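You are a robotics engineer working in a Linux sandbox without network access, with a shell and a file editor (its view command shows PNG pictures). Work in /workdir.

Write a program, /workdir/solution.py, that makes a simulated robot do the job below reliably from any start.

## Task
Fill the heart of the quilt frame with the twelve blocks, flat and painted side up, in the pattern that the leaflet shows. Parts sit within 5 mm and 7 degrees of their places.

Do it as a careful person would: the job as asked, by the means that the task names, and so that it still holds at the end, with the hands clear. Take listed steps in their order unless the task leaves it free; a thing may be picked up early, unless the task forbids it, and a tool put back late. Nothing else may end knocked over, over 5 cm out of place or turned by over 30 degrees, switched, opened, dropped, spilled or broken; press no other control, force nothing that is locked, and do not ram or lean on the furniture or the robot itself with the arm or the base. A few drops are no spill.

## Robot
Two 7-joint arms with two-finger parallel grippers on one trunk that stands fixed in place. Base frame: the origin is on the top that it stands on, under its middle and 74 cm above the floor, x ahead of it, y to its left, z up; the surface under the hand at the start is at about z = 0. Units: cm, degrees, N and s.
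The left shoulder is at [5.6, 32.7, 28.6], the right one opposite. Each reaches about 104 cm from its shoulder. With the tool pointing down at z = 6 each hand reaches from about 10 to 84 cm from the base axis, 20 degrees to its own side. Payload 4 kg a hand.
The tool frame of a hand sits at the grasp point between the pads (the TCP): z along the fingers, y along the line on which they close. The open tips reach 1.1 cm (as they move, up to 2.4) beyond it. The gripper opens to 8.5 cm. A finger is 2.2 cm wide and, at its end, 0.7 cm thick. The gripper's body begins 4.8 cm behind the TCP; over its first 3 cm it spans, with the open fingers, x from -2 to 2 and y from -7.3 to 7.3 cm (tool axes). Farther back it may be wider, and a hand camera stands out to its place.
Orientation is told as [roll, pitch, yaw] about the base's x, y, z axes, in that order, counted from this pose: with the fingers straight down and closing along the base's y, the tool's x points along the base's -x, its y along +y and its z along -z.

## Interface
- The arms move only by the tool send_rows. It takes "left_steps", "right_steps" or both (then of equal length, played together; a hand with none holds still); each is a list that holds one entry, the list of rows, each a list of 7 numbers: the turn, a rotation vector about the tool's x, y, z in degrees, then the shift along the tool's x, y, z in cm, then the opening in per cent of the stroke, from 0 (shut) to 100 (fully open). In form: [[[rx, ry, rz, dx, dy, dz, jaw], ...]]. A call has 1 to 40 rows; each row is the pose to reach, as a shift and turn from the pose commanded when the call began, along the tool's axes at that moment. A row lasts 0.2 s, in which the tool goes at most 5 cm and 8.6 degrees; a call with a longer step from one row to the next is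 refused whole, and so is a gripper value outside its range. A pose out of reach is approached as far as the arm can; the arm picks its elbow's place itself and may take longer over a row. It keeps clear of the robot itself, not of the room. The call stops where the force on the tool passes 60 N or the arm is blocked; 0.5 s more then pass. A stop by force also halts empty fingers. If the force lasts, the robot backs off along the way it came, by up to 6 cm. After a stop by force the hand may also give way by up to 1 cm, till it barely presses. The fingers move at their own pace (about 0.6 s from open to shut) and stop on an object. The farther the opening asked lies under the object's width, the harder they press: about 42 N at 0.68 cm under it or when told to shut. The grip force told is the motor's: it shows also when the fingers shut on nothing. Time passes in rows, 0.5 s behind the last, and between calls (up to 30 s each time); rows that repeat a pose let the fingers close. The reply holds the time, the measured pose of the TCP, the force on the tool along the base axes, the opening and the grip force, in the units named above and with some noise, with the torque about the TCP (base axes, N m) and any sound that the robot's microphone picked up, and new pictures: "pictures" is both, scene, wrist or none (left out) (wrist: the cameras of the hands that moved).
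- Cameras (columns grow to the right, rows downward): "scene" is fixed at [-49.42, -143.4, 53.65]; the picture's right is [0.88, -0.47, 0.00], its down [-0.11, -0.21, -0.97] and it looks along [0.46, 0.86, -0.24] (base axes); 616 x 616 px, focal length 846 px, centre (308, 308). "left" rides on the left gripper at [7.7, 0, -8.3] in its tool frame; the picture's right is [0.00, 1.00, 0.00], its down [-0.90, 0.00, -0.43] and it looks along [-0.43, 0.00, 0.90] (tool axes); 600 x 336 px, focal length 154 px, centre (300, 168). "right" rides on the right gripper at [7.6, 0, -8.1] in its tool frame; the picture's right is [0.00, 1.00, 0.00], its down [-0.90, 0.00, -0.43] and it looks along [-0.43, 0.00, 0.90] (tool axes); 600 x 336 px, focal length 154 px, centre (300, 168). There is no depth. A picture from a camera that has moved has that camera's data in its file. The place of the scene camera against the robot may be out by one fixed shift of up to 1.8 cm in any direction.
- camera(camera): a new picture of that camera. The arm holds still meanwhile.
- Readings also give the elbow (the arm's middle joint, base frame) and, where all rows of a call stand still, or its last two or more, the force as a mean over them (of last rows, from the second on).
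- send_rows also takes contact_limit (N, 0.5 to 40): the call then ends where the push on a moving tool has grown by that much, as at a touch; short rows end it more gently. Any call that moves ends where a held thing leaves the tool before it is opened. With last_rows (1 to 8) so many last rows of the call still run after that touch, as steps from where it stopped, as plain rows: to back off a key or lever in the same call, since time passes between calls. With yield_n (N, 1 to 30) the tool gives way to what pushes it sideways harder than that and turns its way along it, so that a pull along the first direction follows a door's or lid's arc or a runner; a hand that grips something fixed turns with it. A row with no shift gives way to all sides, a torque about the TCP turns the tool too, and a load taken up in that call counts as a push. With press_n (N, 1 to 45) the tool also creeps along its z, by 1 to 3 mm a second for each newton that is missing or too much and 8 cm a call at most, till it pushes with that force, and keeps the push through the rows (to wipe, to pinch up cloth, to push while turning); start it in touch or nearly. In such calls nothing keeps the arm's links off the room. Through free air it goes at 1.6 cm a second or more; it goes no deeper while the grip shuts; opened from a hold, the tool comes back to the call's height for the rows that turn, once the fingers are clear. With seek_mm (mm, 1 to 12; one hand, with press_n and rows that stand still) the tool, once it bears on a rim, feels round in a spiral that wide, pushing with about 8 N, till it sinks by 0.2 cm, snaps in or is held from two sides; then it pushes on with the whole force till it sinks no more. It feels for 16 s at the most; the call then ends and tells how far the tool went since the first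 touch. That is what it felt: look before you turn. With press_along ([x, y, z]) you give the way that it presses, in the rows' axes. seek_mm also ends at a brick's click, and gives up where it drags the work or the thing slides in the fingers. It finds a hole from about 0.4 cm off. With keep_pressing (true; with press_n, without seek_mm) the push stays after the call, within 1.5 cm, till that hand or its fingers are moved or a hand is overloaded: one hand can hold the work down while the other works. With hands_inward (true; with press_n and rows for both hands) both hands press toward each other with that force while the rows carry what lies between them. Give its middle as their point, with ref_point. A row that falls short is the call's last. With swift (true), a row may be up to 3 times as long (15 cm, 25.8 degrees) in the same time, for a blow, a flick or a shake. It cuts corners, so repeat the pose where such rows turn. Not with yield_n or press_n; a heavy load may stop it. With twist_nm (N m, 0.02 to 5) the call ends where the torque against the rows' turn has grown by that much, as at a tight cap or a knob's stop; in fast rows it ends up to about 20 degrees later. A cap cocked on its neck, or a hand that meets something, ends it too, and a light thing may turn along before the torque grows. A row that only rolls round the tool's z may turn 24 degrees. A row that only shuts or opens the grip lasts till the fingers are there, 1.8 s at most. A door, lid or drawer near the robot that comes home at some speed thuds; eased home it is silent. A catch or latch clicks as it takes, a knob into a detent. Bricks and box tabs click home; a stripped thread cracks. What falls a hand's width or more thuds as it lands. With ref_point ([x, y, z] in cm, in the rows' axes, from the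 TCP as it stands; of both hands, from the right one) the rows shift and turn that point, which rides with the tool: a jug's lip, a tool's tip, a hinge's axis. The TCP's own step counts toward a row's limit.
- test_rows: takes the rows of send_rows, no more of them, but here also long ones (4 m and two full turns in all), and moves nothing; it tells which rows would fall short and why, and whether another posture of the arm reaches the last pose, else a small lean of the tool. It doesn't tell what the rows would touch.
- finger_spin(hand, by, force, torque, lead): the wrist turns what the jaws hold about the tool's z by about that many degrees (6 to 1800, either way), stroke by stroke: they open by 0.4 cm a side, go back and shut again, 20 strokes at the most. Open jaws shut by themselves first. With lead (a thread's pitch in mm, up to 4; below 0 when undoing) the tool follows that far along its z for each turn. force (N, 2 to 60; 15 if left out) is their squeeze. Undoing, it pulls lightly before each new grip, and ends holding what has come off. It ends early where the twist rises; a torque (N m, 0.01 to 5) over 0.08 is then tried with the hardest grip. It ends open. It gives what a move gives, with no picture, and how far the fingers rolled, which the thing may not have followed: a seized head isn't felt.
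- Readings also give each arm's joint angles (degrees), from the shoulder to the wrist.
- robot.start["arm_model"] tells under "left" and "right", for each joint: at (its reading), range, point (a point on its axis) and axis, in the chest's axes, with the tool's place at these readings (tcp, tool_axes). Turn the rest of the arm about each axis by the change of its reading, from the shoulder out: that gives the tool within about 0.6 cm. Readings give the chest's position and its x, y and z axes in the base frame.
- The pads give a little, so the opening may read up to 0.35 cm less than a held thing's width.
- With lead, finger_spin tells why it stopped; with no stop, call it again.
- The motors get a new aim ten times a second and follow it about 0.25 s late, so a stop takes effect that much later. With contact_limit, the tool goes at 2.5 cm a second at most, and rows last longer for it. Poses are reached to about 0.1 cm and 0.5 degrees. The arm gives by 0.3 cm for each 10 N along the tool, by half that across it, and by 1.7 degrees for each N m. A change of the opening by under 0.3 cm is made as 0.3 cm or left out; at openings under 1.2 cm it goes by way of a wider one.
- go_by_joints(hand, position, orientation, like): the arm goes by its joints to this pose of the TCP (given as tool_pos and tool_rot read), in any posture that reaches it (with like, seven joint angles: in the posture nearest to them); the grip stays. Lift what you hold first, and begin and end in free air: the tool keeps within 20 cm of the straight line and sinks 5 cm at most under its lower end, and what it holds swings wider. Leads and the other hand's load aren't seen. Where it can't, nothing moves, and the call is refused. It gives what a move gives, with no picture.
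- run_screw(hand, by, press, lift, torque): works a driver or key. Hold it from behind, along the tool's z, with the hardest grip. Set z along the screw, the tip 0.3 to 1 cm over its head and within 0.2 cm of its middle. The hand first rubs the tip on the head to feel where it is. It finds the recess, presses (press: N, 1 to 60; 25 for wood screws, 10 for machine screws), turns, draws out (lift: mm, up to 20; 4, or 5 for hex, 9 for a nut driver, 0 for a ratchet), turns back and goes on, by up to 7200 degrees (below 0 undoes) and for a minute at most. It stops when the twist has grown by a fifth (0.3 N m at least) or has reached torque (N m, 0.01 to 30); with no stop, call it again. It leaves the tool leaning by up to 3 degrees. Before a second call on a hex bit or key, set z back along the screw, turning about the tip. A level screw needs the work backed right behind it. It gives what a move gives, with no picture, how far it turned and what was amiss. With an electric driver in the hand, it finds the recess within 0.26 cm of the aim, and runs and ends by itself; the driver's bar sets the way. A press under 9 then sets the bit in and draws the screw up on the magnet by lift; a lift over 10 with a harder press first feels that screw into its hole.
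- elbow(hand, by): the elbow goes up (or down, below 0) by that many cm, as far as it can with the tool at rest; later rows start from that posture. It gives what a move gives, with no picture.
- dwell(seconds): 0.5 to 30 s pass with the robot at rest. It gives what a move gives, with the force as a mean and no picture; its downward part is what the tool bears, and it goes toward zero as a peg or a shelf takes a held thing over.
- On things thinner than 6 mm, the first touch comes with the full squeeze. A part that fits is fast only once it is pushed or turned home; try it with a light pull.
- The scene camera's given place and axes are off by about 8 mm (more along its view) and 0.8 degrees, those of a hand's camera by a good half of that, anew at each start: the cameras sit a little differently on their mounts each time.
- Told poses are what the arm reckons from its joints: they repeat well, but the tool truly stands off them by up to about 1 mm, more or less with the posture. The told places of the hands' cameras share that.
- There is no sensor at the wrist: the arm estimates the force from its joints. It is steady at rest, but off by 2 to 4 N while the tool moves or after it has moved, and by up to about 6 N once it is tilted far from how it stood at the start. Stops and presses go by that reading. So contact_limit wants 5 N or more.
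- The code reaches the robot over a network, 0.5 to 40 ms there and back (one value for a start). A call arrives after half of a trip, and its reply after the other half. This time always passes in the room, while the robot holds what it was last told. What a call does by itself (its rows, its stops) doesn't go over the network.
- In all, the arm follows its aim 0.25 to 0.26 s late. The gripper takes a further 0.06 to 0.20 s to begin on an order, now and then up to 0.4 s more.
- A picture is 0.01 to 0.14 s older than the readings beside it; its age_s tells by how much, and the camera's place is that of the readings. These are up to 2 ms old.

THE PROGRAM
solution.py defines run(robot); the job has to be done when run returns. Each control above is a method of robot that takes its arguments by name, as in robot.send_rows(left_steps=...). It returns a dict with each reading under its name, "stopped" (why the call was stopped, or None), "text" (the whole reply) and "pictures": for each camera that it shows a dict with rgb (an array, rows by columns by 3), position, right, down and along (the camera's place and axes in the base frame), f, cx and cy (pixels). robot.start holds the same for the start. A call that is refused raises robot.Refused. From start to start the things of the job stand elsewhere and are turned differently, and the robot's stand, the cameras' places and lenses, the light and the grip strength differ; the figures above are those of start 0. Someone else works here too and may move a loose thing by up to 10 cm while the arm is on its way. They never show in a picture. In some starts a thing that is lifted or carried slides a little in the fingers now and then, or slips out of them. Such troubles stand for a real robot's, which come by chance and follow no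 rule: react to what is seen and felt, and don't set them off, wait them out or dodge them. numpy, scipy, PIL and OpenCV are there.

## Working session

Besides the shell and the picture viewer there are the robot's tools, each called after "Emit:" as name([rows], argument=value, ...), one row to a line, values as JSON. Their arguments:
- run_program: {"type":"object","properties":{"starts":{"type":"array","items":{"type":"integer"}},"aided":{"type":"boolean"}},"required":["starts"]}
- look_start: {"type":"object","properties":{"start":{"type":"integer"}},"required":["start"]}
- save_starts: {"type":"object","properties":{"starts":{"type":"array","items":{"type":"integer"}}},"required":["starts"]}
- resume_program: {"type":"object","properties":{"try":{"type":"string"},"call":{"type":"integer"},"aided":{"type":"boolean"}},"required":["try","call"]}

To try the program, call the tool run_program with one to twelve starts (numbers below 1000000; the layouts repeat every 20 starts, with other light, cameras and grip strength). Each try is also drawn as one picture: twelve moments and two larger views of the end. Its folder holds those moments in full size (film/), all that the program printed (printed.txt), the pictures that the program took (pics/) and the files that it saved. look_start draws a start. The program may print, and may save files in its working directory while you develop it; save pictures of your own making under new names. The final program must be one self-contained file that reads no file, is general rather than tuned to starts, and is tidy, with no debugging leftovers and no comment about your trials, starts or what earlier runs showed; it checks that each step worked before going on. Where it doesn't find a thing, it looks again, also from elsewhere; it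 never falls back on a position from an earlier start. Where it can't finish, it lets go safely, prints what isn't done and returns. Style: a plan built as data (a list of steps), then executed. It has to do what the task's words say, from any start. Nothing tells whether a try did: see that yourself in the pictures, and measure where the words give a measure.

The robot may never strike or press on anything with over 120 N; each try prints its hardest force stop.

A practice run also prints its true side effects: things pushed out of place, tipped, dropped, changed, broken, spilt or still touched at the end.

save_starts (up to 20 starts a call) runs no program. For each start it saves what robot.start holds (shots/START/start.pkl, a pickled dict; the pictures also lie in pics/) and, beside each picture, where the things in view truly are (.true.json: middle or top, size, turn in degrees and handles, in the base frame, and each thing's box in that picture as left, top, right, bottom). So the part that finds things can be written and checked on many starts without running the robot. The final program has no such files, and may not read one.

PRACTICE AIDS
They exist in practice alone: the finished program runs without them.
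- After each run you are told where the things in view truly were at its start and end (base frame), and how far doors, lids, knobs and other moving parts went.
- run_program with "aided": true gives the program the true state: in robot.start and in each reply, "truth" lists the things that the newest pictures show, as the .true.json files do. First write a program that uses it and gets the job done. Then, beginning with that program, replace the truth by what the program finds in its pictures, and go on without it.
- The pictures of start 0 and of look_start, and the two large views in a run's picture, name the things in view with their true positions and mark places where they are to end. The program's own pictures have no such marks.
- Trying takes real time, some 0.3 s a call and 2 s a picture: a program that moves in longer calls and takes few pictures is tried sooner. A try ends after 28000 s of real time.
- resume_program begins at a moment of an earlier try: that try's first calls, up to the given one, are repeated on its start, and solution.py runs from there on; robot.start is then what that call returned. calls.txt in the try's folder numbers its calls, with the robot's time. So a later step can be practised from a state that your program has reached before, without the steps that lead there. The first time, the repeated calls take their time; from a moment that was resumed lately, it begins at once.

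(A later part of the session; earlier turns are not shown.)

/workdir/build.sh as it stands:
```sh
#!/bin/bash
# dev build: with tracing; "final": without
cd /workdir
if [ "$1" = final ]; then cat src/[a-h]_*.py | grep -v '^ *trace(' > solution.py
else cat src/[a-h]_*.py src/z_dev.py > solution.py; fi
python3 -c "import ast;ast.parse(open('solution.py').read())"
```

```bash
cd /workdir && cat src/h_job.py src/z_dev.py
```

```text
# ---------------------------------------------------------------- the job

ROUNDS = 30         # of work on one slot
SETBACKS = 7        # that are borne on one slot
SQUEEZE = 1.0       # the fingers are told to shut this far under a block's width


class Job:
    """The handling of the blocks."""

    def __init__(self, robot):
        self.room = Room()
        left, right = self.arms = [Arm(robot, side, self.room) for side in ("left", "right")]
        left.other, right.other = right, left
        self.survey = Survey(self.room, self.arms)
        self.setbacks, self.easings = 0, Counter()

    # -------- taking and putting

    def pick(self, arm, grip, place):
        """From over a block, take it and lift it."""
        kind, low = grip.kind, grip.low(place)
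        stopped = arm.steer(low @ pose(z=-1.5)) or arm.steer(low, step=0.3, contact_limit=8)
        if not stopped:
            arm.set_opening(grip.width - SQUEEZE)
        width = arm.opening
        trace("gripped", width, numbers(between(low, arm.tool)))
        if stopped or abs(width - grip.width) > 0.3:
            self.survey.strays.append(Stray(kind, place[:2, 3]))
            self.let_go(arm, grip.width + SPARE)
            raise Trouble(stopped or f"the fingers shut to {width} cm on the {kind.name} block")
        # A square is counted so that its x axis runs between the fingers, like that of the others.
        turn = max(kind.turns, key=lambda turn: abs((turn @ grip.place)[1, 1]))
        arm.load = Grip(kind, turn @ grip.place, grip.width, grip.cost)
        arm.rise()

    def fetch(self, block, move):
        """Take a loose block over the move's target; tell whether it lay as the move expected."""
        arm, grip = move.arm, move.grip
        trace("fetch", grip.kind.name, arm.side, "lean %.0f" % slope(grip.place @ DOWN), "cost %.0f" % move.cost, move.over_source.round(), move.over_target.round())
        arm.set_opening(grip.width + SPARE)
        arm.travel(move.over_source)
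        block = self.survey.look_again(arm, block)
        if block is None or not grip.fits(block.place, self.survey.relief(block)):
            return False
        self.survey.loose.remove(block)
        self.pick(arm, grip, block.place)
        arm.travel(move.over_target)
        return True

    @staticmethod
    def let_go(arm, opening):
        """Open the fingers and draw them back."""
        arm.load = None
        arm.set_opening(opening)
        arm.steer(arm.aim @ pose(z=-1.8), step=0.6)

    def set_down(self, arm, target):
        """From over a target on the table, put the block in the fingers there."""
        grip = arm.load
        arm.steer(lifted(grip.low(target), 0.04), step=0.3, contact_limit=6)
        place = grip.block(arm.tool)
        trace("set down", grip.kind.name, numbers(place))
        self.let_go(arm, grip.width + SPARE)
        if slope(place) < 3 and place[2, 3] < THICK + 0.3:
            self.survey.loose.append(Block(grip.kind, level(place, THICK)))
        else:
            self.survey.strays.append(Stray(grip.kind, place[:2, 3]))
        arm.rise()

    def places_on_table(self, kind, near, count):
        spots = self.survey.free_spots(kind.radius + 1.5, near[:2, 3], count)
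        return [pose(*spot, yaw=yaw) for spot in spots for yaw in range(0, 360, 45)]

    def put_away(self, arm):
        """Put the block in the fingers on a free spot of the table."""
        grip = arm.load
        block = grip.block(arm.tool)
        upright = pose() if slope(block) < 30 else pose(*-block[:3, 3]) @ block
        targets = [place @ lifted(upright, -grip.kind.lowest(upright)) for place in self.places_on_table(grip.kind, block, 6)]
        which, joints, costs = arm.options([grip.high(target) for target in targets], [grip.low(target) for target in targets])
        for i in np.argsort(costs + 0.5 * effort(joints, arm.joints))[:48:6]:
            with suppress(NoWay):
                arm.travel(joints[i])
                return self.set_down(arm, targets[which[i]])
        raise NoWay(f"there is no free spot for the {grip.kind.name} block")

    # -------- sliding with the fingertips

    def hover_to_slide(self, top, shifts):
        """Take a hand over a block's top, ready for the first of the shifts that one can make: the arm, its touch and the shift."""
        touches = np.array([touching(top, pose(pitch=tilt, yaw=yaw) @ DOWN) for yaw in range(0, 360, 20) for tilt in (0, 12, -12, 25, -25, 40)])
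        for shift in shifts:
            choices = []
            for arm in self.arms:
                which, joints, costs = arm.options(lifted(touches, max(CRUISE + 1.5 - top[2], 2)), touches, shift @ touches)
                choices += zip(costs + 0.3 * effort(joints, arm.joints) + 600 * (1 + touches[which, 2, 2]), itertools.repeat(arm), joints, which)
            for _, arm, joints, which in sorted(choices, key=lambda choice: choice[0])[:30:6]:
                with suppress(NoWay):
                    arm.travel(joints)
                    trace("slide", arm.side, top, (shift @ touches[which] - touches[which])[:3, 3], "lean %.0f" % slope(touches[which] @ DOWN))
                    return arm, touches[which], shift
        raise NoWay("no hand gets at the block")

    @staticmethod
    def press(arm, touch):
        """Lower the shut fingertips on a block; tell how much higher than expected they meet it."""
        arm.set_opening(0)
        stopped = arm.steer(lifted(touch, 1.0), step=0.5, contact_limit=8) or arm.steer(lifted(touch, -0.12), step=0.12, contact_limit=8)
        trace("press %.2f" % (arm.tool[2, 3] - touch[2, 3]), bool(stopped))
        return arm.tool[2, 3] - touch[2, 3] if stopped else 0.0

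    def slide(self, arm, touch, shift):
        """Move a block along under the fingertips."""
        pressing = lifted(touch, self.press(arm, touch) - 0.35)
        arm.steer(pressing, step=0.15)
        arm.steer(shift @ pressing, step=0.3, contact_limit=9)
        trace("slid", (arm.tool - touch)[:3, 3])
        arm.steer(lifted(arm.aim, 1.5), step=0.75)

    def shifts_into_the_open(self, kind, place, relief):
        """The short, straight ways to slide a block that end where a hand gets around it best, the best first."""
        columns = np.concatenate([arm.chain.column for arm in self.arms])
        points, top = carried(place, kind.skin), kind.top(place)
        grips = grips_of(kind, (0,)) if slope(place) < 10 else any_grips_of(kind, place)[::5]

        def openness(points):
            return np.minimum(self.room.distance(points), ball_distance(points, columns))

        def overlap(points):
            return np.maximum(relief.level(points) - points[..., 2] - 0.25, 0).mean(-1).max()

        scored = []
        for way, length in itertools.product(raised(COMPASS[::5], 0), (1.5, 3, 6)):
            swept = points + np.linspace(0.5, length, 8)[:, None, None] * way
            shift, end = pose(*length * way), top + length * way
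            if (overlap(swept) <= overlap(points) + 0.002 and openness(swept).min() > min(openness(points).min(), 1) - 0.1
                    and swept[..., 0].min() > self.room.corner[0] - 78):
                fitting = np.mean([grip.fits(shift @ place, relief) for grip in grips] or [0])
                scored.append((min(openness(end[None] + [0, 0, 9])[0], 14) + 6 * np.sqrt(fitting) - 0.1 * length, shift))
        return [shift for _, shift in sorted(scored, key=lambda entry: -entry[0])[:24:2]]

    def draw_out(self, block):
        """Slide a loose block that the fingers can't get around into the open."""
        kind = block.kind
        arm, touch, shift = self.hover_to_slide(kind.top(block.place), self.shifts_into_the_open(kind, block.place, self.survey.relief(block)))
        arm.set_opening(kind.width + SPARE)
        if now := self.survey.look_again(arm, block):
            self.slide(arm, pose(*(kind.top(now.place) - kind.top(block.place))) @ touch, shift)
            now.place, now.grain = shift @ now.place, np.inf
            arm.rise(2)
            arm.set_opening(kind.width + SPARE)
            self.survey.take_in(arm.look())

    # -------- laying

    @staticmethod
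    def measure_load(arm, view):
        """Measure how the block sits in the fingers, where it may have slid."""
        grip, hidden = arm.load, view.hidden(margin=3)
        guess = grip.block(arm.tool)
        firm = fit(view, grip.kind, guess, (0.3, 0.1, 0.05, 0.2, 0.5, 1.5), hidden)
        slid = fit(view, grip.kind, guess, (1.0, 0.1, 0.3, 0.3, 8, 1.5), hidden, WIDE)
        for seen in (firm, slid): trace("load", numbers(between(guess, seen.place)), "doubt", seen.doubt[[0, 2, 4]], "agree %.2f" % seen.agreement, seen.edges.sought, "rms %.2f" % np.sqrt(np.mean(np.minimum(seen.edges.misses(seen.place) ** 2, 9))))
        seen = slid if slid.agreement > firm.agreement + 0.15 else firm
        if seen.agreement < 0.6:
            raise Trouble(f"the {grip.kind.name} block doesn't sit in the fingers as it should")
        grip.place = between(seen.place, arm.tool)

    def insert(self, arm, slot):
        """From over its slot, lower the block in the fingers beside the laid ones, push it up to them and sink it."""
        kind, grip, survey = slot.kind, arm.load, self.survey
        for eagerness in (1, 1.4, 0.6):
            view = arm.look()
            if (frame := survey.sight_frame(view)) is None:
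                survey.find_frame_again()
                raise Trouble("the frame is not where it was")
            self.measure_load(arm, view)
            survey.check_laid(view, frame)
            if survey.strays:
                raise Trouble("a block in the frame lies amiss")
            turn = between(frame @ slot.place, kind.like(frame @ slot.place, grip.block(arm.tool)))
            first, second, last = (frame @ place @ turn for place in (
                *way_in(slot, [other.kind.lying(place) for other, place in survey.laid.items()], eagerness), slot.place))
            if not arm.reaches(grip.low(last)) or grip.bite < 0.25:
                raise Trouble(f"the hand can't lay the {kind.name} block from here")
            deep = all(grip.fits(place, survey.relief()) for place in (second, last))
            height = 0.04 if deep else min(grip.bite + 0.08, RIM - FLOOR - 0.1)
            over_rim = RIM - FLOOR + 0.3
            arm.steer(grip.low(lifted(first, THICK + 0.4)), step=0.5)
            stopped = arm.steer(grip.low(lifted(first, over_rim)), step=0.25, contact_limit=7)
            if not stopped:
                arm.steer(grip.low(lifted(second, over_rim)), step=0.15, contact_limit=7)
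                stopped = arm.steer(grip.low(lifted(second, height)), step=0.15, contact_limit=7)
            trace("insert", slot.name, "bite %.2f height %.2f" % (grip.bite, height), "miss", numbers(between(lifted(second, height), grip.block(arm.tool))), stopped)
            if not stopped or grip.block(arm.tool)[2, 3] < last[2, 3] + height + 0.05:
                break
            arm.rise()
        else:
            raise Trouble(f"the {slot.name} block meets something on its way in")
        if deep:
            arm.steer(grip.low(lifted(last, height)), step=0.1, contact_limit=7)
        place = level(between(frame, grip.block(arm.tool) @ np.linalg.inv(turn)), FLOOR + THICK)
        survey.laid[slot] = place
        self.let_go(arm, grip.width + 0.6)
        self.press_home(arm, slot, frame @ place)

    def press_home(self, arm, slot, place):
        """Press on a block in its slot, and feel and see whether it lies flat there."""
        high = self.press(arm, touching(slot.kind.top(place), arm.aim))
        arm.rise(2)
        arm.set_opening(slot.kind.width + SPARE)
        if high > 0.22:
            return self.survey.distrust(slot)
        view = arm.look()
        if (frame := self.survey.sight_frame(view)) is None:
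            return self.survey.find_frame_again()
        self.survey.check_laid(view, frame)

    def easiest(self, moves):
        """The easiest of the moves for which the way is free; after each setback, another one."""
        moves = sorted(moves, key=lambda move: move.cost)[:12]
        skipped = self.setbacks % max(len(moves), 1)
        return next((move for move in moves[skipped:] + moves[:skipped] if move.has_way()), None)

    def moves_into(self, slot, source, relief):
        grips = [grip for grip in grips_of(slot.kind, LAYING_TILTS) if grip.fits(source, relief)]
        return moves_of(self.arms, grips, source, [self.room.frame @ slot.place @ turn for turn in slot.kind.turns])

    def staging_move(self, block, slot, most):
        """A move to a free spot, from which the block gets to its slot at no more than that cost; or None."""
        relief = self.survey.relief(block)
        grips = [grip for grip in grips_of(block.kind) if grip.fits(block.place, relief)]
        targets = [lifted(place, THICK) for place in self.places_on_table(block.kind, block.place, 4)]
        best = {}
        for move in moves_of(self.arms, grips, block.place, targets):
            best.setdefault(id(move.target), move)
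        moves = []
        for move in list(best.values())[:16]:
            onward = self.moves_into(slot, move.target, relief)
            if onward and onward[0].cost < most:
                move.cost += onward[0].cost
                moves.append(move)
        return self.easiest(moves)

    def advance(self, slot):
        """Bring a block into the slot, or else to where it can be taken there from."""
        blocks = self.survey.find(slot.kind)
        sources = {move: block for block in blocks for move in self.moves_into(slot, block.place, self.survey.relief(block))}
        move = self.easiest(sources)
        block = sources.get(move, blocks[self.setbacks % len(blocks)])
        if (not move or move.cost > 220) and (staging := self.staging_move(block, slot, move.cost - 80 if move else np.inf)):
            if self.fetch(block, staging):
                self.set_down(staging.arm, staging.target)
        elif not move:
            self.draw_out(block)
        elif self.fetch(block, move):
            self.insert(move.arm, slot)

    # -------- putting right

    def retrieve(self, stray):
        """Bring a stray one stage nearer to lying flat, in its slot or on the table."""
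        kind, survey = stray.kind, self.survey
        place = survey.locate(stray)
        trace("stray", kind.name, stray.spot, None if place is None else numbers(place))
        if place is None:
            return survey.strays.remove(stray)
        stray.spot = kind.top(place)[:2]
        for slot in (slot for slot in SLOTS if slot.kind is kind and slot not in survey.laid):
            goal = kind.like(self.room.frame @ slot.place, place)
            if self.easings[slot] < 3 and apart(place, goal) < 2 and np.trace(between(goal, place)) > 3.85 and place[2, 3] < goal[2, 3] + 1.2:
                self.easings[slot] += 1
                return self.ease_in(stray, slot, place, goal)
        relief = survey.relief()
        grips = [grip for grip in any_grips_of(kind, place) if grip.fits(place, relief)]
        stands = [(spot @ attitude, cost) for spot in self.places_on_table(kind, place, 2)[::2] for attitude, cost in attitudes_of(kind, place)]
        move = self.easiest(moves_of(self.arms, sorted(grips, key=lambda grip: grip.cost)[:24], place,
                                     [lifted(stand, Room.CLUTTER) for stand, _ in stands], [cost for _, cost in stands]))
        if not move:
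            return self.slide(*self.hover_to_slide(kind.top(place), self.shifts_into_the_open(kind, place, relief)))
        trace("retrieve", move.arm.side, "width", move.grip.width, "lean %.0f" % slope(move.grip.low(place) @ DOWN), "to", numbers(move.target), "cost %.0f" % move.cost)
        move.arm.set_opening(move.grip.width + SPARE)
        move.arm.travel(move.over_source)
        survey.strays.remove(stray)
        self.pick(move.arm, move.grip, place)
        move.arm.travel(move.over_target)
        self.set_down(move.arm, lifted(move.target, -Room.CLUTTER))

    def ease_in(self, stray, slot, place, goal):
        """Slide a block that lies partly in its slot home, a little farther where it hangs on an edge."""
        kind = slot.kind
        downhill = unit(place[:2, 2]) * 0.2 if slope(place) > 2 else (0, 0)
        shift = pose(*downhill) @ level(goal, 0) @ np.linalg.inv(level(place @ pose(z=-THICK), 0))
        arm, touch, shift = self.hover_to_slide(kind.top(place), [shift])
        self.slide(arm, touch, shift)
        self.survey.strays.remove(stray)
        self.survey.laid[slot] = slot.place
        self.press_home(arm, slot, goal)

    # -------- the steps of the plan

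    def lay(self, slot):
        """Fill a slot, and put right whatever goes wrong on the way."""
        self.setbacks, self.easings = 0, Counter()
        for _ in range(ROUNDS):
            holding = [arm for arm in self.arms if arm.load]
            empty = [due for due in SLOTS[:SLOTS.index(slot) + 1] if due not in self.survey.laid]
            try:
                if holding:
                    self.put_away(holding[0])
                elif self.survey.strays:
                    self.retrieve(self.survey.strays[-1])
                elif empty:
                    self.advance(empty[0])
                else:
                    return
            except Slipped as slip:
                trace("SLIPPED", slip, slip.spot)
                self.survey.strays.append(Stray(slip.kind, slip.spot))
            except Trouble as trouble:
                trace("TROUBLE", trouble)
                self.setbacks += 1
                if self.setbacks > SETBACKS:
                    raise
        raise Trouble("it doesn't come to lie in its slot")

    def check_pattern(self):
        for _ in range(3):
            if self.survey.inspect():
                return
            self.lay(SLOTS[-1])
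        raise Trouble("not all blocks are seen to lie in their slots")

    def clear_hands(self):
        """Put down whatever the hands hold, and take them away from the work."""
        for arm in self.arms:
            with suppress(Trouble):
                if arm.load:
                    self.put_away(arm)
            with suppress(Trouble):
                if arm.load:
                    self.set_down(arm, level(arm.load.block(arm.tool), THICK))
            arm.rise(3)
        for arm in self.arms:
            with suppress(NoWay):
                arm.go_home()


def run(robot):
    job = Job(robot)
    survey, (left, right) = job.survey, job.arms
    plan = [("size up the room", survey.size_up_room),
            ("calibrate the right camera", survey.calibrate_camera, right),
            ("calibrate the left camera", survey.calibrate_camera, left),
            ("find the frame and the blocks", survey.take_stock),
            *[(f"lay the {slot.name} block", job.lay, slot) for slot in SLOTS],
            ("check the pattern", job.check_pattern),
            ("take the hands away", job.clear_hands)]
    for done, (name, step, *arguments) in enumerate(plan):
        try:
            step(*arguments)
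        except Trouble as trouble:
            print(f"Could not {name}: {trouble}.")
            print("Not done: " + "; ".join(name for name, *_ in plan[done:-1]) + ".")
            with suppress(Trouble):
                job.clear_hands()
            return
    print("All twelve blocks lie in the heart.")


import pickle, time, traceback
np.set_printoptions(precision=2, suppress=True, linewidth=200)
_LOG, _T = [], []
def trace(*a):
    line = f"[{len(_LOG)}] " + " ".join(str(x) for x in a); _T.append(line)
    if globals().get("ECHO"): print(line)
class _Rec:
    def __init__(s, robot): s.r = robot; s.start = robot.start; s.Refused = robot.Refused
    def __getattr__(s, name):
        def call(**kw):
            try: rep = getattr(s.r, name)(**kw)
            except s.Refused as e:
                _LOG.append((name, kw, str(e))); trace("REFUSED", name, str(e)[:200]); raise
            keep = dict(rep); keep["pictures"] = {k: {**p, "rgb": cv2.imencode(".png", p["rgb"])[1]} for k, p in rep.get("pictures", {}).items()}
            _LOG.append((name, kw, keep))
            if rep.get("stopped"): trace("STOPPED", name, rep["stopped"][:160])
            if name == "go_by_joints" and abs(np.array(rep[kw["hand"] + "_joint angles"]) - kw["like"]).max() > 4: trace("POSTURE OFF", np.array(rep[kw["hand"] + "_joint angles"]) - kw["like"])
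            for line in rep.get("text", "").split("\n"):
                if any(w in line for w in ("sound", "thud", "short")): trace("TEXT", line[:160])
            return rep
        return call
_run = run
def run(robot):
    t0 = time.process_time()
    try: _run(_Rec(robot))
    except Exception: print(traceback.format_exc()[-700:])
    finally:
        pickle.dump((robot.start, _LOG), open("log.pkl", "wb")); open("trace.txt", "w").write("\n".join(_T) + "\n")
        print("cpu %.0f" % (time.process_time() - t0))
```

```bash
cd /workdir && cat tmp/dbg.py; echo ------; cat tmp/t5.py; echo -----; cat tmp/inject.py; echo ----; cat tmp/mk_inject.sh; ls runs tmp
```

```text
import pickle,sys,glob
src=''.join(open(f).read() for f in sorted(glob.glob('/workdir/src/[a-h]_*.py')))+open('/workdir/src/z_dev.py').read()
exec(src)
class End(BaseException): pass
class Replay:
    class Refused(Exception): pass
    def __init__(s,run,until=10**9,strict=False):
        s.start,s.log=pickle.load(open(glob.glob(f'/workdir/runs/{int(run):03d}_*/log.pkl' if isinstance(run,int) else f'/workdir/runs/{run[0]:03d}_start{run[1]}/log.pkl')[0],'rb')); s.i=0; s.until=until
    def reply(s,i):
        rep=dict(s.log[i][2]); rep['pictures']={k:{**p,'rgb':cv2.imdecode(p['rgb'],1)} for k,p in rep['pictures'].items()}; return rep
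    def __getattr__(s,name):
        def call(**kw):
            if s.i>=min(len(s.log),s.until): raise End
            n,k,rep=s.log[s.i]
            if n!=name: print('DIVERGED at',s.i,n,name); raise End
            s.i+=1; _LOG.append(0)
            if isinstance(rep,str): raise s.Refused(rep)
            return s.reply(s.i-1)
        return call
JOB=[]; _init=Job.__init__
def init(s,r): _init(s,r); JOB.append(s)
Job.__init__=init
def replay(run,until=10**9):
    _LOG.clear(); r=Replay(run,until)
    try: _run(r)
    except End: pass
    return JOB[-1],r
def draw(view,sightings=(),hidden=None,k=2,gain=1.2):
    im=cv2.convertScaleAbs(cv2.resize(view.rgb[:,:,::-1],None,fx=k,fy=k,interpolation=cv2.INTER_CUBIC),alpha=gain)
    if hidden is not None: cv2.drawContours(im,cv2.findContours(cv2.resize(hidden.astype(np.uint8),None,fx=k,fy=k,interpolation=0),cv2.RETR_LIST,cv2.CHAIN_APPROX_NONE)[0],-1,(255,128,0),1)
    for s in sightings:
        for p,m in zip(s.edges.pixels,s.edges.misses(s.place)): cv2.circle(im,tuple(np.round((p+.5)*k-.5).astype(int)),1,(0,255,0) if abs(m)<2 else (0,0,255),-1)
    return im
def grid(ims,n):
    ims=list(ims)+[np.zeros_like(ims[0])]*(-len(ims)%n); cv2.imwrite('/workdir/tmp/a.png',np.vstack([np.hstack(ims[i:i+n]) for i in range(0,len(ims),n)]))
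------
exec(open('/workdir/tmp/dbg.py').read())
ECHO=0
for k in KINDS: print(k.name,len(k.patches[0]),k.patches[2].sum().round(1),len(k.skin),k.top(pose(z=THICK)),k.top(pose(roll=90)), ((k.patches[0]-k.middle)*k.patches[1]).sum(1).min())
exec(open('/workdir/tmp/ev.py').read().replace("exec(open('/workdir/tmp/dbg.py').read())","").split("View.sort_colours")[0])
r=Replay((12,9)); D=pickle.load(open('/workdir/tmp/fits_12_9.pkl','rb'))
d=[d for d in D if d['call']==99][0]; cam=Camera(d['mount']); cam.error=d['error']; cam.green=d['green']; cam.calibrated=True
views=[]
for i in range(103,112):
    if r.log[i][0]=='camera': print(i,r.log[i][1]); rep=r.reply(i); views.append(View(rep['pictures']['right'],cam,rep['right_gripper_width']))
rb=type('R',(),{'start':r.start}); job=Job(rb); sv=job.survey; job.room.frame=level(d['place'],0); job.room.corner=np.array([75,49.8])
sv.laid={s:s.place for s in SLOTS[:2]}
ECHO=1; t0=time.time(); p=find_stray(KINDS[1],np.array([36.26,3.89]),views,sv.relief(),[]); print(time.time()-t0,numbers(job.room.frame@SLOTS[2].place))
ims=[]
for v in views:
    e=Evidence(v,'red',sv.relief(),[]); ims+=[draw(v,k=1)]+[np.uint8(np.stack([g*127+128]*3,-1)) for g in e.gains]
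grid(ims,3)
-----


# practice only: drop blocks on purpose
_RNG = np.random.default_rng(SEED)
_fetch = Job.fetch; _DROPS = Counter()
def _dropping_fetch(self, block, move):
    if not _fetch(self, block, move): return False
    arm = move.arm; n = len(self.survey.laid)
    if _DROPS[n] < 1 and _RNG.random() < P_DROP:
        _DROPS[n] += 1
        off = _RNG.normal(0, SPREAD, 2); way = unit(_RNG.normal(size=2)) * _RNG.uniform(0, 1.5)
        start = pose(*off, _RNG.uniform(0, HIGH)) @ arm.aim
        start[:3, :3] = pose(roll=_RNG.normal(0, LEAN), pitch=_RNG.normal(0, LEAN), yaw=_RNG.normal(0, 15))[:3, :3] @ start[:3, :3]
        start = lifted(start, max(0, CRUISE + 0.4 - ends_of(start[None], arm.load)[..., 2].min()))
        j, ok = arm.chain.follow(arm.joints, start)
        if not ok[0] or arm.clearance(j, arm.other.body(arm.other.joints), arm.load)[0][0] < 4: return True
        arm.steer(lifted(arm.aim, 1.5), start)
        jaw = arm.jaw; arm.jaw = (arm.load.width + 1.2) / JAW
        arm.steer(pose(*(way * 3)) @ arm.aim, step=max(np.linalg.norm(way), 0.01), rest=2)
        trace("INJECTED DROP", block.kind.name)
        arm.jaw = jaw; arm.steer(arm.aim, rest=3)
    return True
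Job.fetch = _dropping_fetch
_locate = Survey.locate
def _told_locate(self, stray):
    place = _locate(self, stray)
    t = _LOG[-1][2].get("truth") or []
    t = [x for x in (t["things"] if isinstance(t, dict) else t) if x["name"].startswith(stray.kind.name)]
    if t: trace("TRUTH", {k: v for k, v in min(t, key=lambda x: np.linalg.norm(x["centre"][:2] - stray.spot)).items() if k in ("centre", "yaw", "tilt")}, "found", None if place is None else (carried(place, stray.kind.middle), round(slope(place))))
    return place
Survey.locate = _told_locate
----
#!/bin/bash
# usage: mk_inject.sh "SEED, P_DROP, SPREAD, HIGH, LEAN = ..."
cd /workdir; ./build.sh; echo "SEED, P_DROP, SPREAD, HIGH, LEAN = $1" >> solution.py; cat tmp/inject.py >> solution.py
runs:
002_start0
003_start0
004_start0
005_start0
006_start14
007_start3
008_start3
009_start0
009_start3
009_start4
010_start11
010_start3
010_start6
010_start9
011_start11
011_start9
012_start11
012_start9

tmp:
a.png
b.png
ba.pkl
ba.py
bias.py
bias2.py
bias3.py
blk.py
col.py
collect.py
dbg.py
ev.py
exp.py
exp_drag.py
exp_head.py
exp_slip.py
fits_12_11.pkl
fits_12_9.pkl
fits_9_0.pkl
fits_9_3.pkl
fits_9_4.pkl
home.py
hyst.py
inject.py
kin.py
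kin_old.py
lay.py
m0.png
m1.png
m2.png
m3.png
mk_inject.sh
o1.txt
o2.txt
r1.py
ref.py
room.py
room2.py
src_v1
t1.py
t2.py
t3.py
t4.py
t5.py
t6.py
tri.py
```

```bash
cd /workdir && export OMP_NUM_THREADS=1 OPENBLAS_NUM_THREADS=1 && sed -i "s/rep\['right_gripper_width'\]/4.7/" tmp/t5.py && python3 tmp/t5.py
```

```text
pink long wedge 449 118.3 223 [ 0.   -0.18  1.8 ] [0.   0.9  1.64] 0.9
red square 110 45.0 90 [0.  0.  1.8] [0.   0.9  1.64] 0.9
white square 110 45.0 90 [0.  0.  1.8] [0.   0.9  1.64] 0.9
teal wide slant 262 83.8 172 [0.  0.  1.8] [0.   0.9  1.64] 0.9
teal wide slant 262 83.8 172 [0.  0.  1.8] [0.   0.9  1.64] 0.9
red short wedge 221 64.4 136 [ 0.93 -0.18  1.8 ] [0.93 0.9  1.64] 0.9
red short wedge 221 64.4 136 [-0.93 -0.18  1.8 ] [-0.93  0.9   1.64] 0.9
pink slim slant 142 49.4 118 [-0.   0.   1.8] [-0.    0.9   1.14] 0.9
pink slim slant 142 49.4 118 [0.  0.  1.8] [0.   0.9  1.14] 0.9
106 {'camera': 'right'}
108 {'camera': 'right'}
110 {'camera': 'right'}
[0]    rough [  36.36    3.76    4.34    0.06   -1.3  -130.99] borne 10.7 denied 0.0 sunk 0.15 3033 [10.67 10.67 10.67 10.67 10.67 10.67 10.67 10.67]
0.821922779083252 [36.27  3.93  4.45  0.    0.   47.39]
```

View /workdir/tmp/a.png

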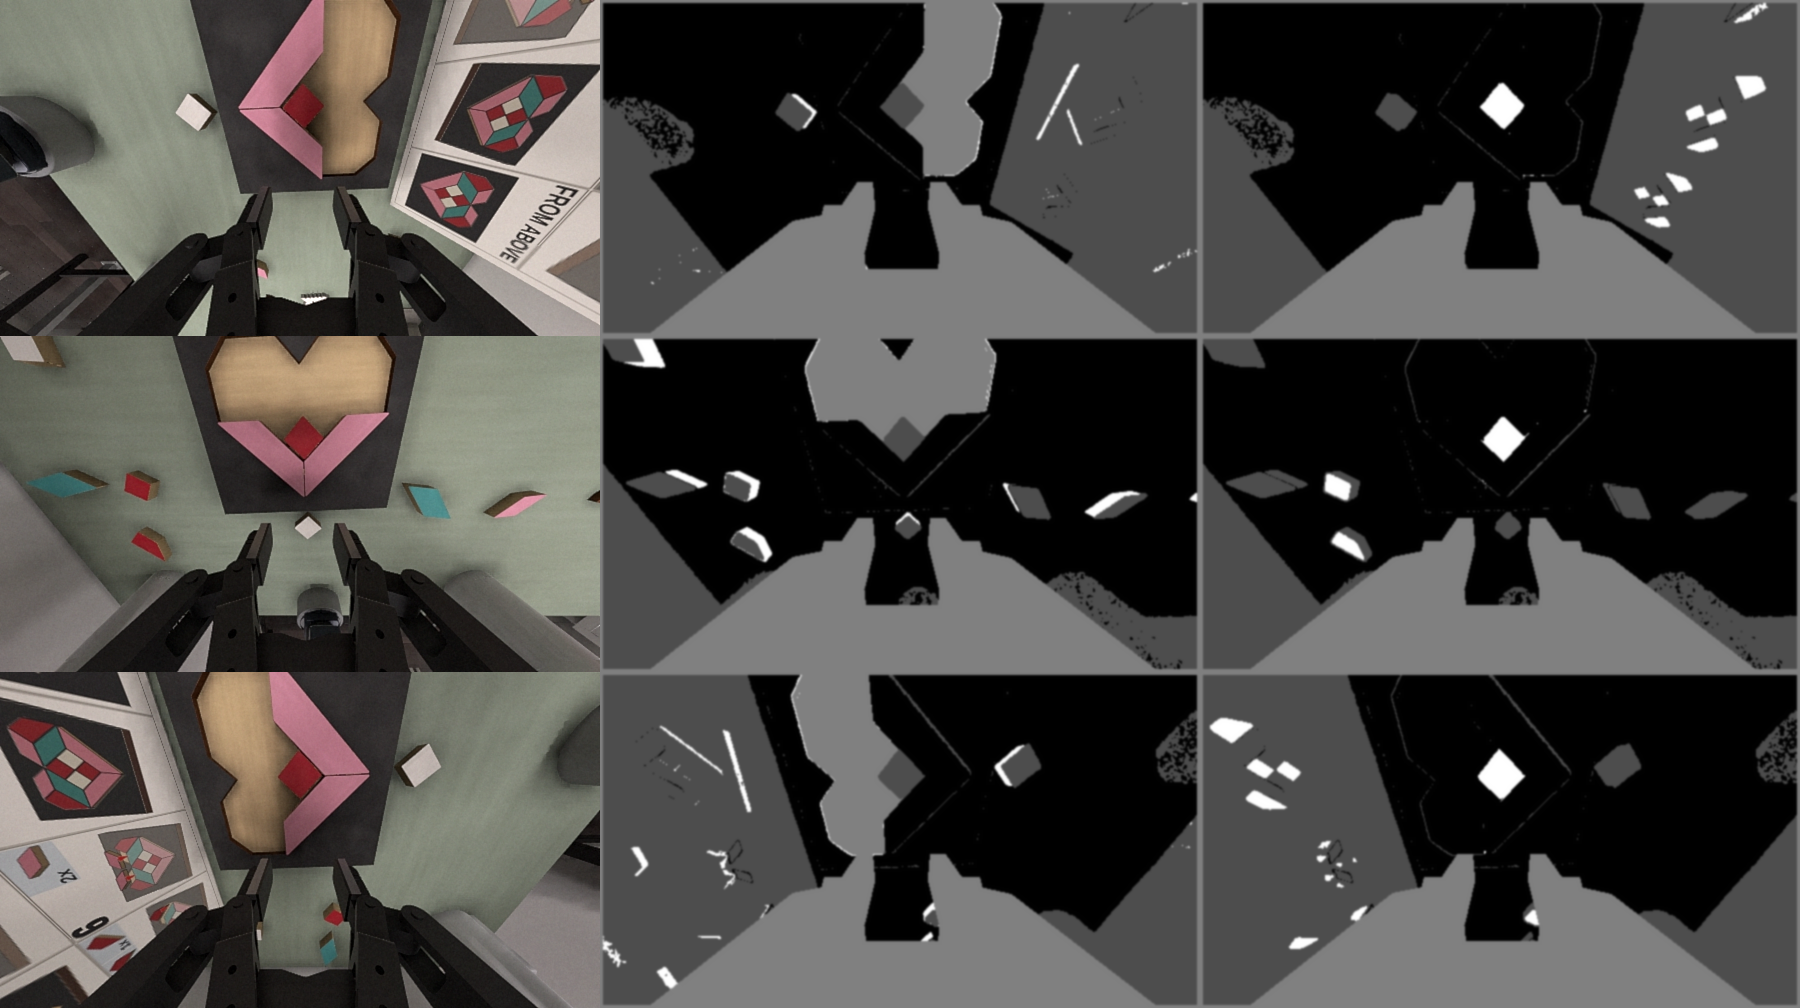

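```bash
cd /workdir && ./build.sh
```

```text
(no output)
```

Emit:
run_program(starts=[9,11,0,3])

```text
start 9: the program ran to its end; ended at 651 s after 334 calls; force stops 0; side effects: none; picture: runs/013_start9/film.png
truly, at the start (base frame, cm): quilt frame middle [37.5, 3.9, 1.8], turned -88.0 degrees; pink long wedge block middle [9.8, -16.4, 0.9], turned 50.0 degrees; pink long wedge block middle [35.0, 21.0, 0.9], turned -176.0 degrees; teal wide slant block middle [30.1, 39.9, 0.9], turned -77.0 degrees; teal wide slant block middle [27.0, -16.2, 0.9], turned -142.0 degrees; red short wedge block middle [56.6, -23.0, 0.9], turned -66.0 degrees; red short wedge block middle [18.2, 31.2, 0.9], turned -136.0 degrees; pink slim slant block middle [26.3, -30.4, 0.9], turned 143.0 degrees; pink slim slant block middle [58.7, 38.9, 0.9], turned 120.0 degrees; red square block middle [29.7, 28.6, 0.9], turned 58.0 degrees; white square block middle [41.0, -14.7, 0.9], turned 175.0 degrees; white square block middle [46.0, 33.6, 0.9], turned 177.0 degrees; red square block middle [47.4, -28.7, 0.9], turned -20.0 degrees; leaflet middle [61.2, 8.3, 13.3], turned -89.0 degrees
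truly, at the end (base frame, cm): quilt frame middle [37.5, 3.9, 1.8], turned -88.0 degrees; pink long wedge block middle [34.9, 7.4, 3.5], turned -133.0 degrees; pink long wedge block middle [35.2, 0.2, 3.5], turned -43.0 degrees; teal wide slant block middle [40.9, 8.6, 3.5], turned 137.0 degrees; teal wide slant block middle [41.1, -0.6, 3.5], turned -133.0 degrees; red short wedge block middle [41.8, 12.3, 3.5], turned -43.0 degrees; red short wedge block middle [42.5, -4.2, 3.5], turned -132.0 degrees; pink slim slant block middle [44.5, 7.9, 3.5], turned -87.0 degrees; pink slim slant block middle [44.6, 0.5, 3.5], turned 93.0 degrees; red square block middle [40.9, 4.1, 3.5], turned -43.0 degrees; white square block middle [38.6, 1.6, 3.5], turned -133.0 degrees; white square block middle [38.4, 6.3, 3.5], turned 137.0 degrees; red square block middle [36.2, 3.9, 3.5], turned 47.0 degrees; brown arrow head middle [28.9, -46.3, 0.5], turned -15.0 degrees; white arrow shaft middle [35.8, -54.0, 1.2], turned 0.0 degrees; white arrow feather middle [40.0, -45.1, 0.5], turned 8.0 degrees
All twelve blocks lie in the heart.
cpu 38

start 11: the program ran to its end; ended at 649 s after 332 calls; force stops 0; side effects: none; picture: runs/013_start11/film.png
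truly, at the start (base frame, cm): quilt frame middle [36.4, 4.6, 1.8], turned -89.0 degrees; pink long wedge block middle [39.0, -18.2, 0.9], turned 89.0 degrees; pink long wedge block middle [31.7, 25.6, 0.9], turned 157.0 degrees; teal wide slant block middle [45.4, 42.0, 0.9], turned -138.0 degrees; teal wide slant block middle [18.0, -6.9, 0.9], turned -164.0 degrees; red short wedge block middle [53.4, -24.7, 0.9], turned -92.0 degrees; red short wedge block middle [28.0, 39.9, 0.9], turned -85.0 degrees; pink slim slant block middle [31.8, -24.8, 0.9], turned 97.0 degrees; pink slim slant block middle [47.1, 29.2, 0.9], turned -142.0 degrees; red square block middle [19.2, 27.8, 0.9], turned 96.0 degrees; white square block middle [32.4, -38.4, 0.9], turned 139.0 degrees; white square block middle [16.9, 39.9, 0.9], turned -109.0 degrees; red square block middle [28.8, -18.0, 0.9], turned -96.0 degrees; leaflet middle [63.0, 5.7, 13.3], turned -90.0 degrees
truly, at the end (base frame, cm): quilt frame middle [36.4, 4.6, 1.8], turned -89.0 degrees; pink long wedge block middle [33.9, 1.0, 3.5], turned -44.0 degrees; pink long wedge block middle [33.8, 8.2, 3.5], turned -134.0 degrees; teal wide slant block middle [39.8, 9.4, 3.5], turned 136.0 degrees; teal wide slant block middle [39.8, -0.1, 3.5], turned -134.0 degrees; red short wedge block middle [40.9, 13.1, 3.5], turned -44.0 degrees; red short wedge block middle [41.2, -3.7, 3.5], turned -134.0 degrees; pink slim slant block middle [43.5, 8.5, 3.5], turned 92.0 degrees; pink slim slant block middle [43.4, 1.1, 3.5], turned 91.0 degrees; red square block middle [39.8, 4.6, 3.5], turned 136.0 degrees; white square block middle [37.5, 2.3, 3.5], turned 136.0 degrees; white square block middle [37.4, 7.0,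 3.5], turned 136.0 degrees; red square block middle [35.1, 4.6, 3.5], turned -44.0 degrees; brown arrow head middle [28.9, -46.3, 0.5], turned -15.0 degrees; white arrow shaft middle [35.8, -54.0, 1.2], turned 0.0 degrees; white arrow feather middle [40.0, -45.1, 0.5], turned 8.0 degrees
All twelve blocks lie in the heart.
cpu 40

start 0: the program ran to its end; ended at 592 s after 315 calls; force stops 0; side effects: none; picture: runs/013_start0/film.png
truly, at the start (base frame, cm): quilt frame middle [36.8, 2.9, 1.8], turned -88.0 degrees; pink long wedge block middle [40.2, -15.9, 0.9], turned 13.0 degrees; pink long wedge block middle [34.0, 22.7, 0.9], turned 159.0 degrees; teal wide slant block middle [52.4, 36.6, 0.9], turned 41.0 degrees; teal wide slant block middle [26.5, -18.8, 0.9], turned -70.0 degrees; red short wedge block middle [37.1, -23.8, 0.9], turned -27.0 degrees; red short wedge block middle [29.7, 34.6, 0.9], turned -95.0 degrees; pink slim slant block middle [55.4, -27.1, 0.9], turned -117.0 degrees; pink slim slant block middle [33.0, 45.0, 0.9], turned 167.0 degrees; red square block middle [15.7, 27.3, 0.9], turned 93.0 degrees; white square block middle [17.5, -33.8, 0.9], turned -64.0 degrees; white square block middle [20.0, 36.5, 0.9], turned -176.0 degrees; red square block middle [39.5, -38.6, 0.9], turned 79.0 degrees; leaflet middle [63.2, 5.5, 13.3], turned -90.0 degrees
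truly, at the end (base frame, cm): quilt frame middle [36.8, 2.9, 1.8], turned -88.0 degrees; pink long wedge block middle [34.4, -0.8, 3.5], turned -43.0 degrees; pink long wedge block middle [34.2, 6.4, 3.5], turned -133.0 degrees; teal wide slant block middle [40.1, 7.8, 3.5], turned -43.0 degrees; teal wide slant block middle [40.4, -1.8, 3.5], turned 47.0 degrees; red short wedge block middle [41.3, 11.2, 3.5], turned -43.0 degrees; red short wedge block middle [41.8, -5.3, 3.5], turned -133.0 degrees; pink slim slant block middle [43.8, 6.7, 3.5], turned -89.0 degrees; pink slim slant block middle [44.2, -0.5, 3.5], turned 92.0 degrees; red square block middle [40.2, 3.0, 3.5], turned 137.0 degrees; white square block middle [37.9, 0.6, 3.5], turned -133.0 degrees; white square block middle [37.8, 5.3, 3.5], turned -133.0 degrees; red square block middle [35.5, 2.9, 3.5], turned 137.0 degrees; brown arrow head middle [28.9, -46.3, 0.5], turned -15.0 degrees; white arrow shaft middle [35.8, -54.0, 1.2], turned 0.0 degrees; white arrow feather middle [40.0, -45.1, 0.5], turned 8.0 degrees
All twelve blocks lie in the heart.
cpu 33

start 3: the program ran to its end; ended at 547 s after 295 calls; force stops 0; side effects: none; picture: runs/013_start3/film.png
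truly, at the start (base frame, cm): quilt frame middle [34.8, 5.6, 1.8], turned -100.0 degrees; pink long wedge block middle [41.2, -18.1, 0.9], turned 75.0 degrees; pink long wedge block middle [40.7, 23.7, 0.9], turned 176.0 degrees; teal wide slant block middle [41.9, 40.6, 0.9], turned 22.0 degrees; teal wide slant block middle [27.1, -16.0, 0.9], turned 176.0 degrees; red short wedge block middle [49.7, -26.3, 0.9], turned -41.0 degrees; red short wedge block middle [26.2, 28.9, 0.9], turned -125.0 degrees; pink slim slant block middle [22.3, -30.6, 0.9], turned -16.0 degrees; pink slim slant block middle [39.7, 32.3, 0.9], turned -93.0 degrees; red square block middle [14.6, 21.2, 0.9], turned 47.0 degrees; white square block middle [39.7, -34.5, 0.9], turned 74.0 degrees; white square block middle [17.0, 42.7, 0.9], turned -111.0 degrees; red square block middle [21.2, -22.8, 0.9], turned -34.0 degrees; leaflet middle [61.7, 1.8, 13.3], turned -92.0 degrees
truly, at the end (base frame, cm): quilt frame middle [34.8, 5.6, 1.8], turned -100.0 degrees; pink long wedge block middle [31.7, 2.5, 3.5], turned -55.0 degrees; pink long wedge block middle [32.9, 9.6, 3.5], turned -145.0 degrees; teal wide slant block middle [39.0, 9.8, 3.5], turned -55.0 degrees; teal wide slant block middle [37.4, 0.5, 3.5], turned -145.0 degrees; red short wedge block middle [40.8, 13.1, 3.5], turned -54.0 degrees; red short wedge block middle [37.9, -3.3, 3.5], turned -145.0 degrees; pink slim slant block middle [42.3, 8.1, 3.5], turned 80.0 degrees; pink slim slant block middle [41.0, 0.9, 3.5], turned -99.0 degrees; red square block middle [33.5, 6.0, 3.5], turned 35.0 degrees; white square block middle [35.5, 3.2, 3.5], turned 125.0 degrees; white square block middle [36.3, 7.9, 3.5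], turned -54.0 degrees; red square block middle [38.2, 5.2, 3.5], turned 36.0 degrees; brown arrow head middle [28.9, -46.3, 0.5], turned -15.0 degrees; white arrow shaft middle [35.8, -54.0, 1.2], turned 0.0 degrees; white arrow feather middle [40.0, -45.1, 0.5], turned 8.0 degrees
All twelve blocks lie in the heart.
cpu 32
```

```bash
cd /workdir && ls runs/013_start3 runs/013_start3/film; cat runs/013_start3/printed.txt; for s in 9 11 0 3; do echo "== $s"; grep -E "SLIP|TROUBLE|DISTRUST|stray|STOPPED|REFUSED|search|slide|TEXT|set down|POSTURE" runs/013_start$s/trace.txt | cut -c1-170; done
```

```text
runs/013_start3:
calls.txt
film
film.png
log.pkl
pics
printed.txt
solution.py
trace.txt

runs/013_start3/film:
00_0s.png
01_32s.png
02_66s.png
03_90s.png
04_115s.png
05_145s.png
06_182s.png
07_239s.png
08_302s.png
09_360s.png
10_445s.png
11_547s.png
All twelve blocks lie in the heart.
cpu 32
== 9
[13] POSTURE OFF [ 3.42 -1.01  4.81 -0.07 -2.55  0.75  2.58]
[16] POSTURE OFF [ 5.42  1.36  2.55  0.    1.62 -0.67 -3.3 ]
[38] search pink long wedge [  4.  -40.4]
[40] POSTURE OFF [ 1.5  -3.83 -1.88  0.14  3.97 -2.45 -5.87]
[41] search pink long wedge [  1.6 -22.8]
[70] POSTURE OFF [ 5.62  1.46  2.75  0.    1.62 -0.67 -3.3 ]
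[136] POSTURE OFF [ 5.62  1.36  3.15  0.1   1.42 -0.77 -3.  ]
[144] TROUBLE the fingers shut to 2.24 cm on the red square block
[149] stray red square [29.7  28.67] None
[160] POSTURE OFF [ 2.92 -1.05  4.57 -0.37 -3.54  1.39  2.94]
[202] POSTURE OFF [ 3.53 -1.18  4.82 -0.16 -1.77  2.52  1.19]
[218] POSTURE OFF [ 1.49 -3.18  4.04 -0.11 -1.34  3.26  3.87]
[224] POSTURE OFF [ 3.67 -2.65  6.95 -0.16 -3.96  2.46  4.27]
[225] set down red short wedge [  37.24   25.64    1.86    0.      0.1  -179.9 ]
[230] POSTURE OFF [ 6.12  1.46  3.45  0.2   1.62 -0.77 -3.5 ]
[277] POSTURE OFF [ 3.54  3.33 -0.92 -0.07  2.49 -2.18 -4.93]
[284] TROUBLE the left arm finds no free way
[285] POSTURE OFF [ 1.87 -2.28  4.5  -0.36 -3.33  2.41  2.83]
[286] POSTURE OFF [ 3.23 -2.62  5.87 -0.13 -3.91  2.71  3.92]
[287] set down pink slim slant [ 41.56  30.83   1.83  -0.1   -0.2  179.98]
[318] POSTURE OFF [ 2.59 -1.86  4.67 -0.16 -3.36  2.1   2.94]
[332] POSTURE OFF [ 4.15 -1.37  6.25 -0.28 -4.12  1.41  3.49]
[334] POSTURE OFF [ 5.92  1.46  2.95  0.    1.72 -0.67 -4.  ]
== 11
[2] POSTURE OFF [ 3.35 -0.14  4.14  0.17 -1.18 -0.03  1.38]
[8] POSTURE OFF [-3.95  0.11 -4.48 -0.1   0.54  0.02 -0.7 ]
[17] POSTURE OFF [ 5.44  1.56  2.79 -0.02  1.63 -0.64 -3.2 ]
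[70] TROUBLE the fingers shut to 2.24 cm on the red square block
[72] POSTURE OFF [ 2.25 -0.47  4.12  0.26 -3.14  0.36  2.39]
[76] POSTURE OFF [ 3.17 -1.01  6.74 -0.14 -5.29  1.22  3.32]
[77] stray red square [ 28.76 -17.95] None
[78] POSTURE OFF [ 2.55 -0.74  4.7  -0.23 -4.05  1.3   3.  ]
[84] POSTURE OFF [ 3.58 -1.03  5.26 -0.18 -3.89  1.3   3.81]
[98] POSTURE OFF [ 6.64  1.36  3.39  0.18  1.83 -0.94 -4.1 ]
[124] POSTURE OFF [ 3.61 -2.76  6.17 -0.04 -4.44  1.14  6.58]
[130] POSTURE OFF [ 5.13 -1.41  7.28  0.1  -5.5  -3.84  5.6 ]
[131] set down white square [  39.57   21.57    1.83    0.22   -0.1  -135.1 ]
[135] POSTURE OFF [ 3.83 -1.1   5.32  0.24 -4.51 -0.97  4.88]
[136] POSTURE OFF [ 2.94 -1.01  4.33 -0.33 -3.29  1.38  3.41]
[157] POSTURE OFF [ 6.84  1.46  3.39 -0.02  1.93 -0.84 -4.4 ]
[221] STOPPED send_rows stopped in row 10 (left hand): the force on the tool changed by as much as was asked; the commanded pose now lies on the row's line, as far along 
[226] POSTURE OFF [ 5.94  0.86  3.49  0.18  1.43 -0.74 -3.1 ]
[228] POSTURE OFF [-1.45  0.11 -2.79 -0.22  4.46 -1.32 -2.64]
[235] set down red short wedge [ 35.59  26.39   1.86   0.     0.1  -90.1 ]
[326] POSTURE OFF [ 4.96 -1.36  6.83 -0.   -4.    1.21  4.06]
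[328] POSTURE OFF [ 4.56 -1.55  7.1  -0.46 -4.87  1.83  4.34]
[332] POSTURE OFF [ 5.54  1.46  2.69 -0.02  1.73 -0.74 -3.5 ]
== 0
[8] POSTURE OFF [-5.18  0.02 -5.41 -0.04  0.19  0.   -0.3 ]
[12] POSTURE OFF [ 2.36 -1.94  4.76 -0.18 -3.43  1.94  3.09]
[17] POSTURE OFF [ 2.89 -1.75  6.67 -0.27 -3.08  1.23  2.7 ]
[84] POSTURE OFF [ 2.   -1.2   5.3   0.24 -3.48  1.23  1.86]
[85] POSTURE OFF [ 1.61 -1.    5.   -0.11 -4.15  1.87  1.43]
[91] POSTURE OFF [ 1.66 -0.97  4.12  0.03 -2.97  1.33  1.52]
[107] POSTURE OFF [ 2.59 -1.15  5.27  0.03 -2.18  0.53  1.9 ]
[117] set down white square [ 23.58  20.77   1.82   0.    -0.2  134.7 ]
[173] POSTURE OFF [ 3.43 -0.99  5.89  0.03 -5.04  1.24  4.32]
[187] POSTURE OFF [ 2.45 -1.42  4.38 -0.16 -3.57  1.71  2.78]
[210] POSTURE OFF [ 2.29 -0.95  4.87  0.23 -2.18  0.43  2.1 ]
[253] slide right [33.18 44.94  1.81] [ 0. -6.  0.] lean 25
[268] POSTURE OFF [ 2.96 -1.67  4.97  0.22 -3.49  1.65  3.56]
[269] POSTURE OFF [ 3.01 -2.74  5.35  0.01 -4.03  2.31  4.42]
[275] POSTURE OFF [ 3.73 -2.32  6.4  -0.15 -4.47  1.61  3.99]
[276] POSTURE OFF [ 3.88 -1.17  7.06  0.02 -5.73  0.76  4.22]
[290] POSTURE OFF [ 1.79 -1.15  4.27 -0.17 -1.98  0.73  1.8 ]
== 3
[17] POSTURE OFF [ 4.84  1.15  2.4  -0.02  1.43 -0.54 -2.9 ]
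[103] POSTURE OFF [-4.98 -0.14 -6.07 -0.11  1.39  0.07 -1.65]
[113] POSTURE OFF [ 3.36 -2.6   5.79 -0.05 -3.19  2.27  4.23]
[114] set down white square [  18.37   14.39    1.85    0.      0.   -134.8 ]
[118] POSTURE OFF [ 6.14  1.35  3.3   0.08  1.53 -0.84 -3.5 ]
[165] POSTURE OFF [ 2.9  -0.91  4.83 -0.2  -3.84  0.99  2.9 ]
[171] POSTURE OFF [ 3.46 -0.95  5.45  0.12 -4.35  0.96  4.  ]
[206] POSTURE OFF [ 5.54  1.35  2.6  -0.02  1.63 -0.74 -3.5 ]
[214] POSTURE OFF [ 1.   -0.06  1.47 -0.   -4.39  0.03  4.62]
[273] POSTURE OFF [ 1.34 -0.73  4.11  0.17 -3.72  0.89  1.79]
[279] POSTURE OFF [ 2.72 -1.91  4.83 -0.17 -3.4   2.27  2.97]
[293] POSTURE OFF [ 4.41 -1.22  6.38 -0.13 -3.96  1.28  3.89]
[295] POSTURE OFF [ 6.44  1.65  3.5  -0.12  1.83 -0.64 -3.9 ]
```

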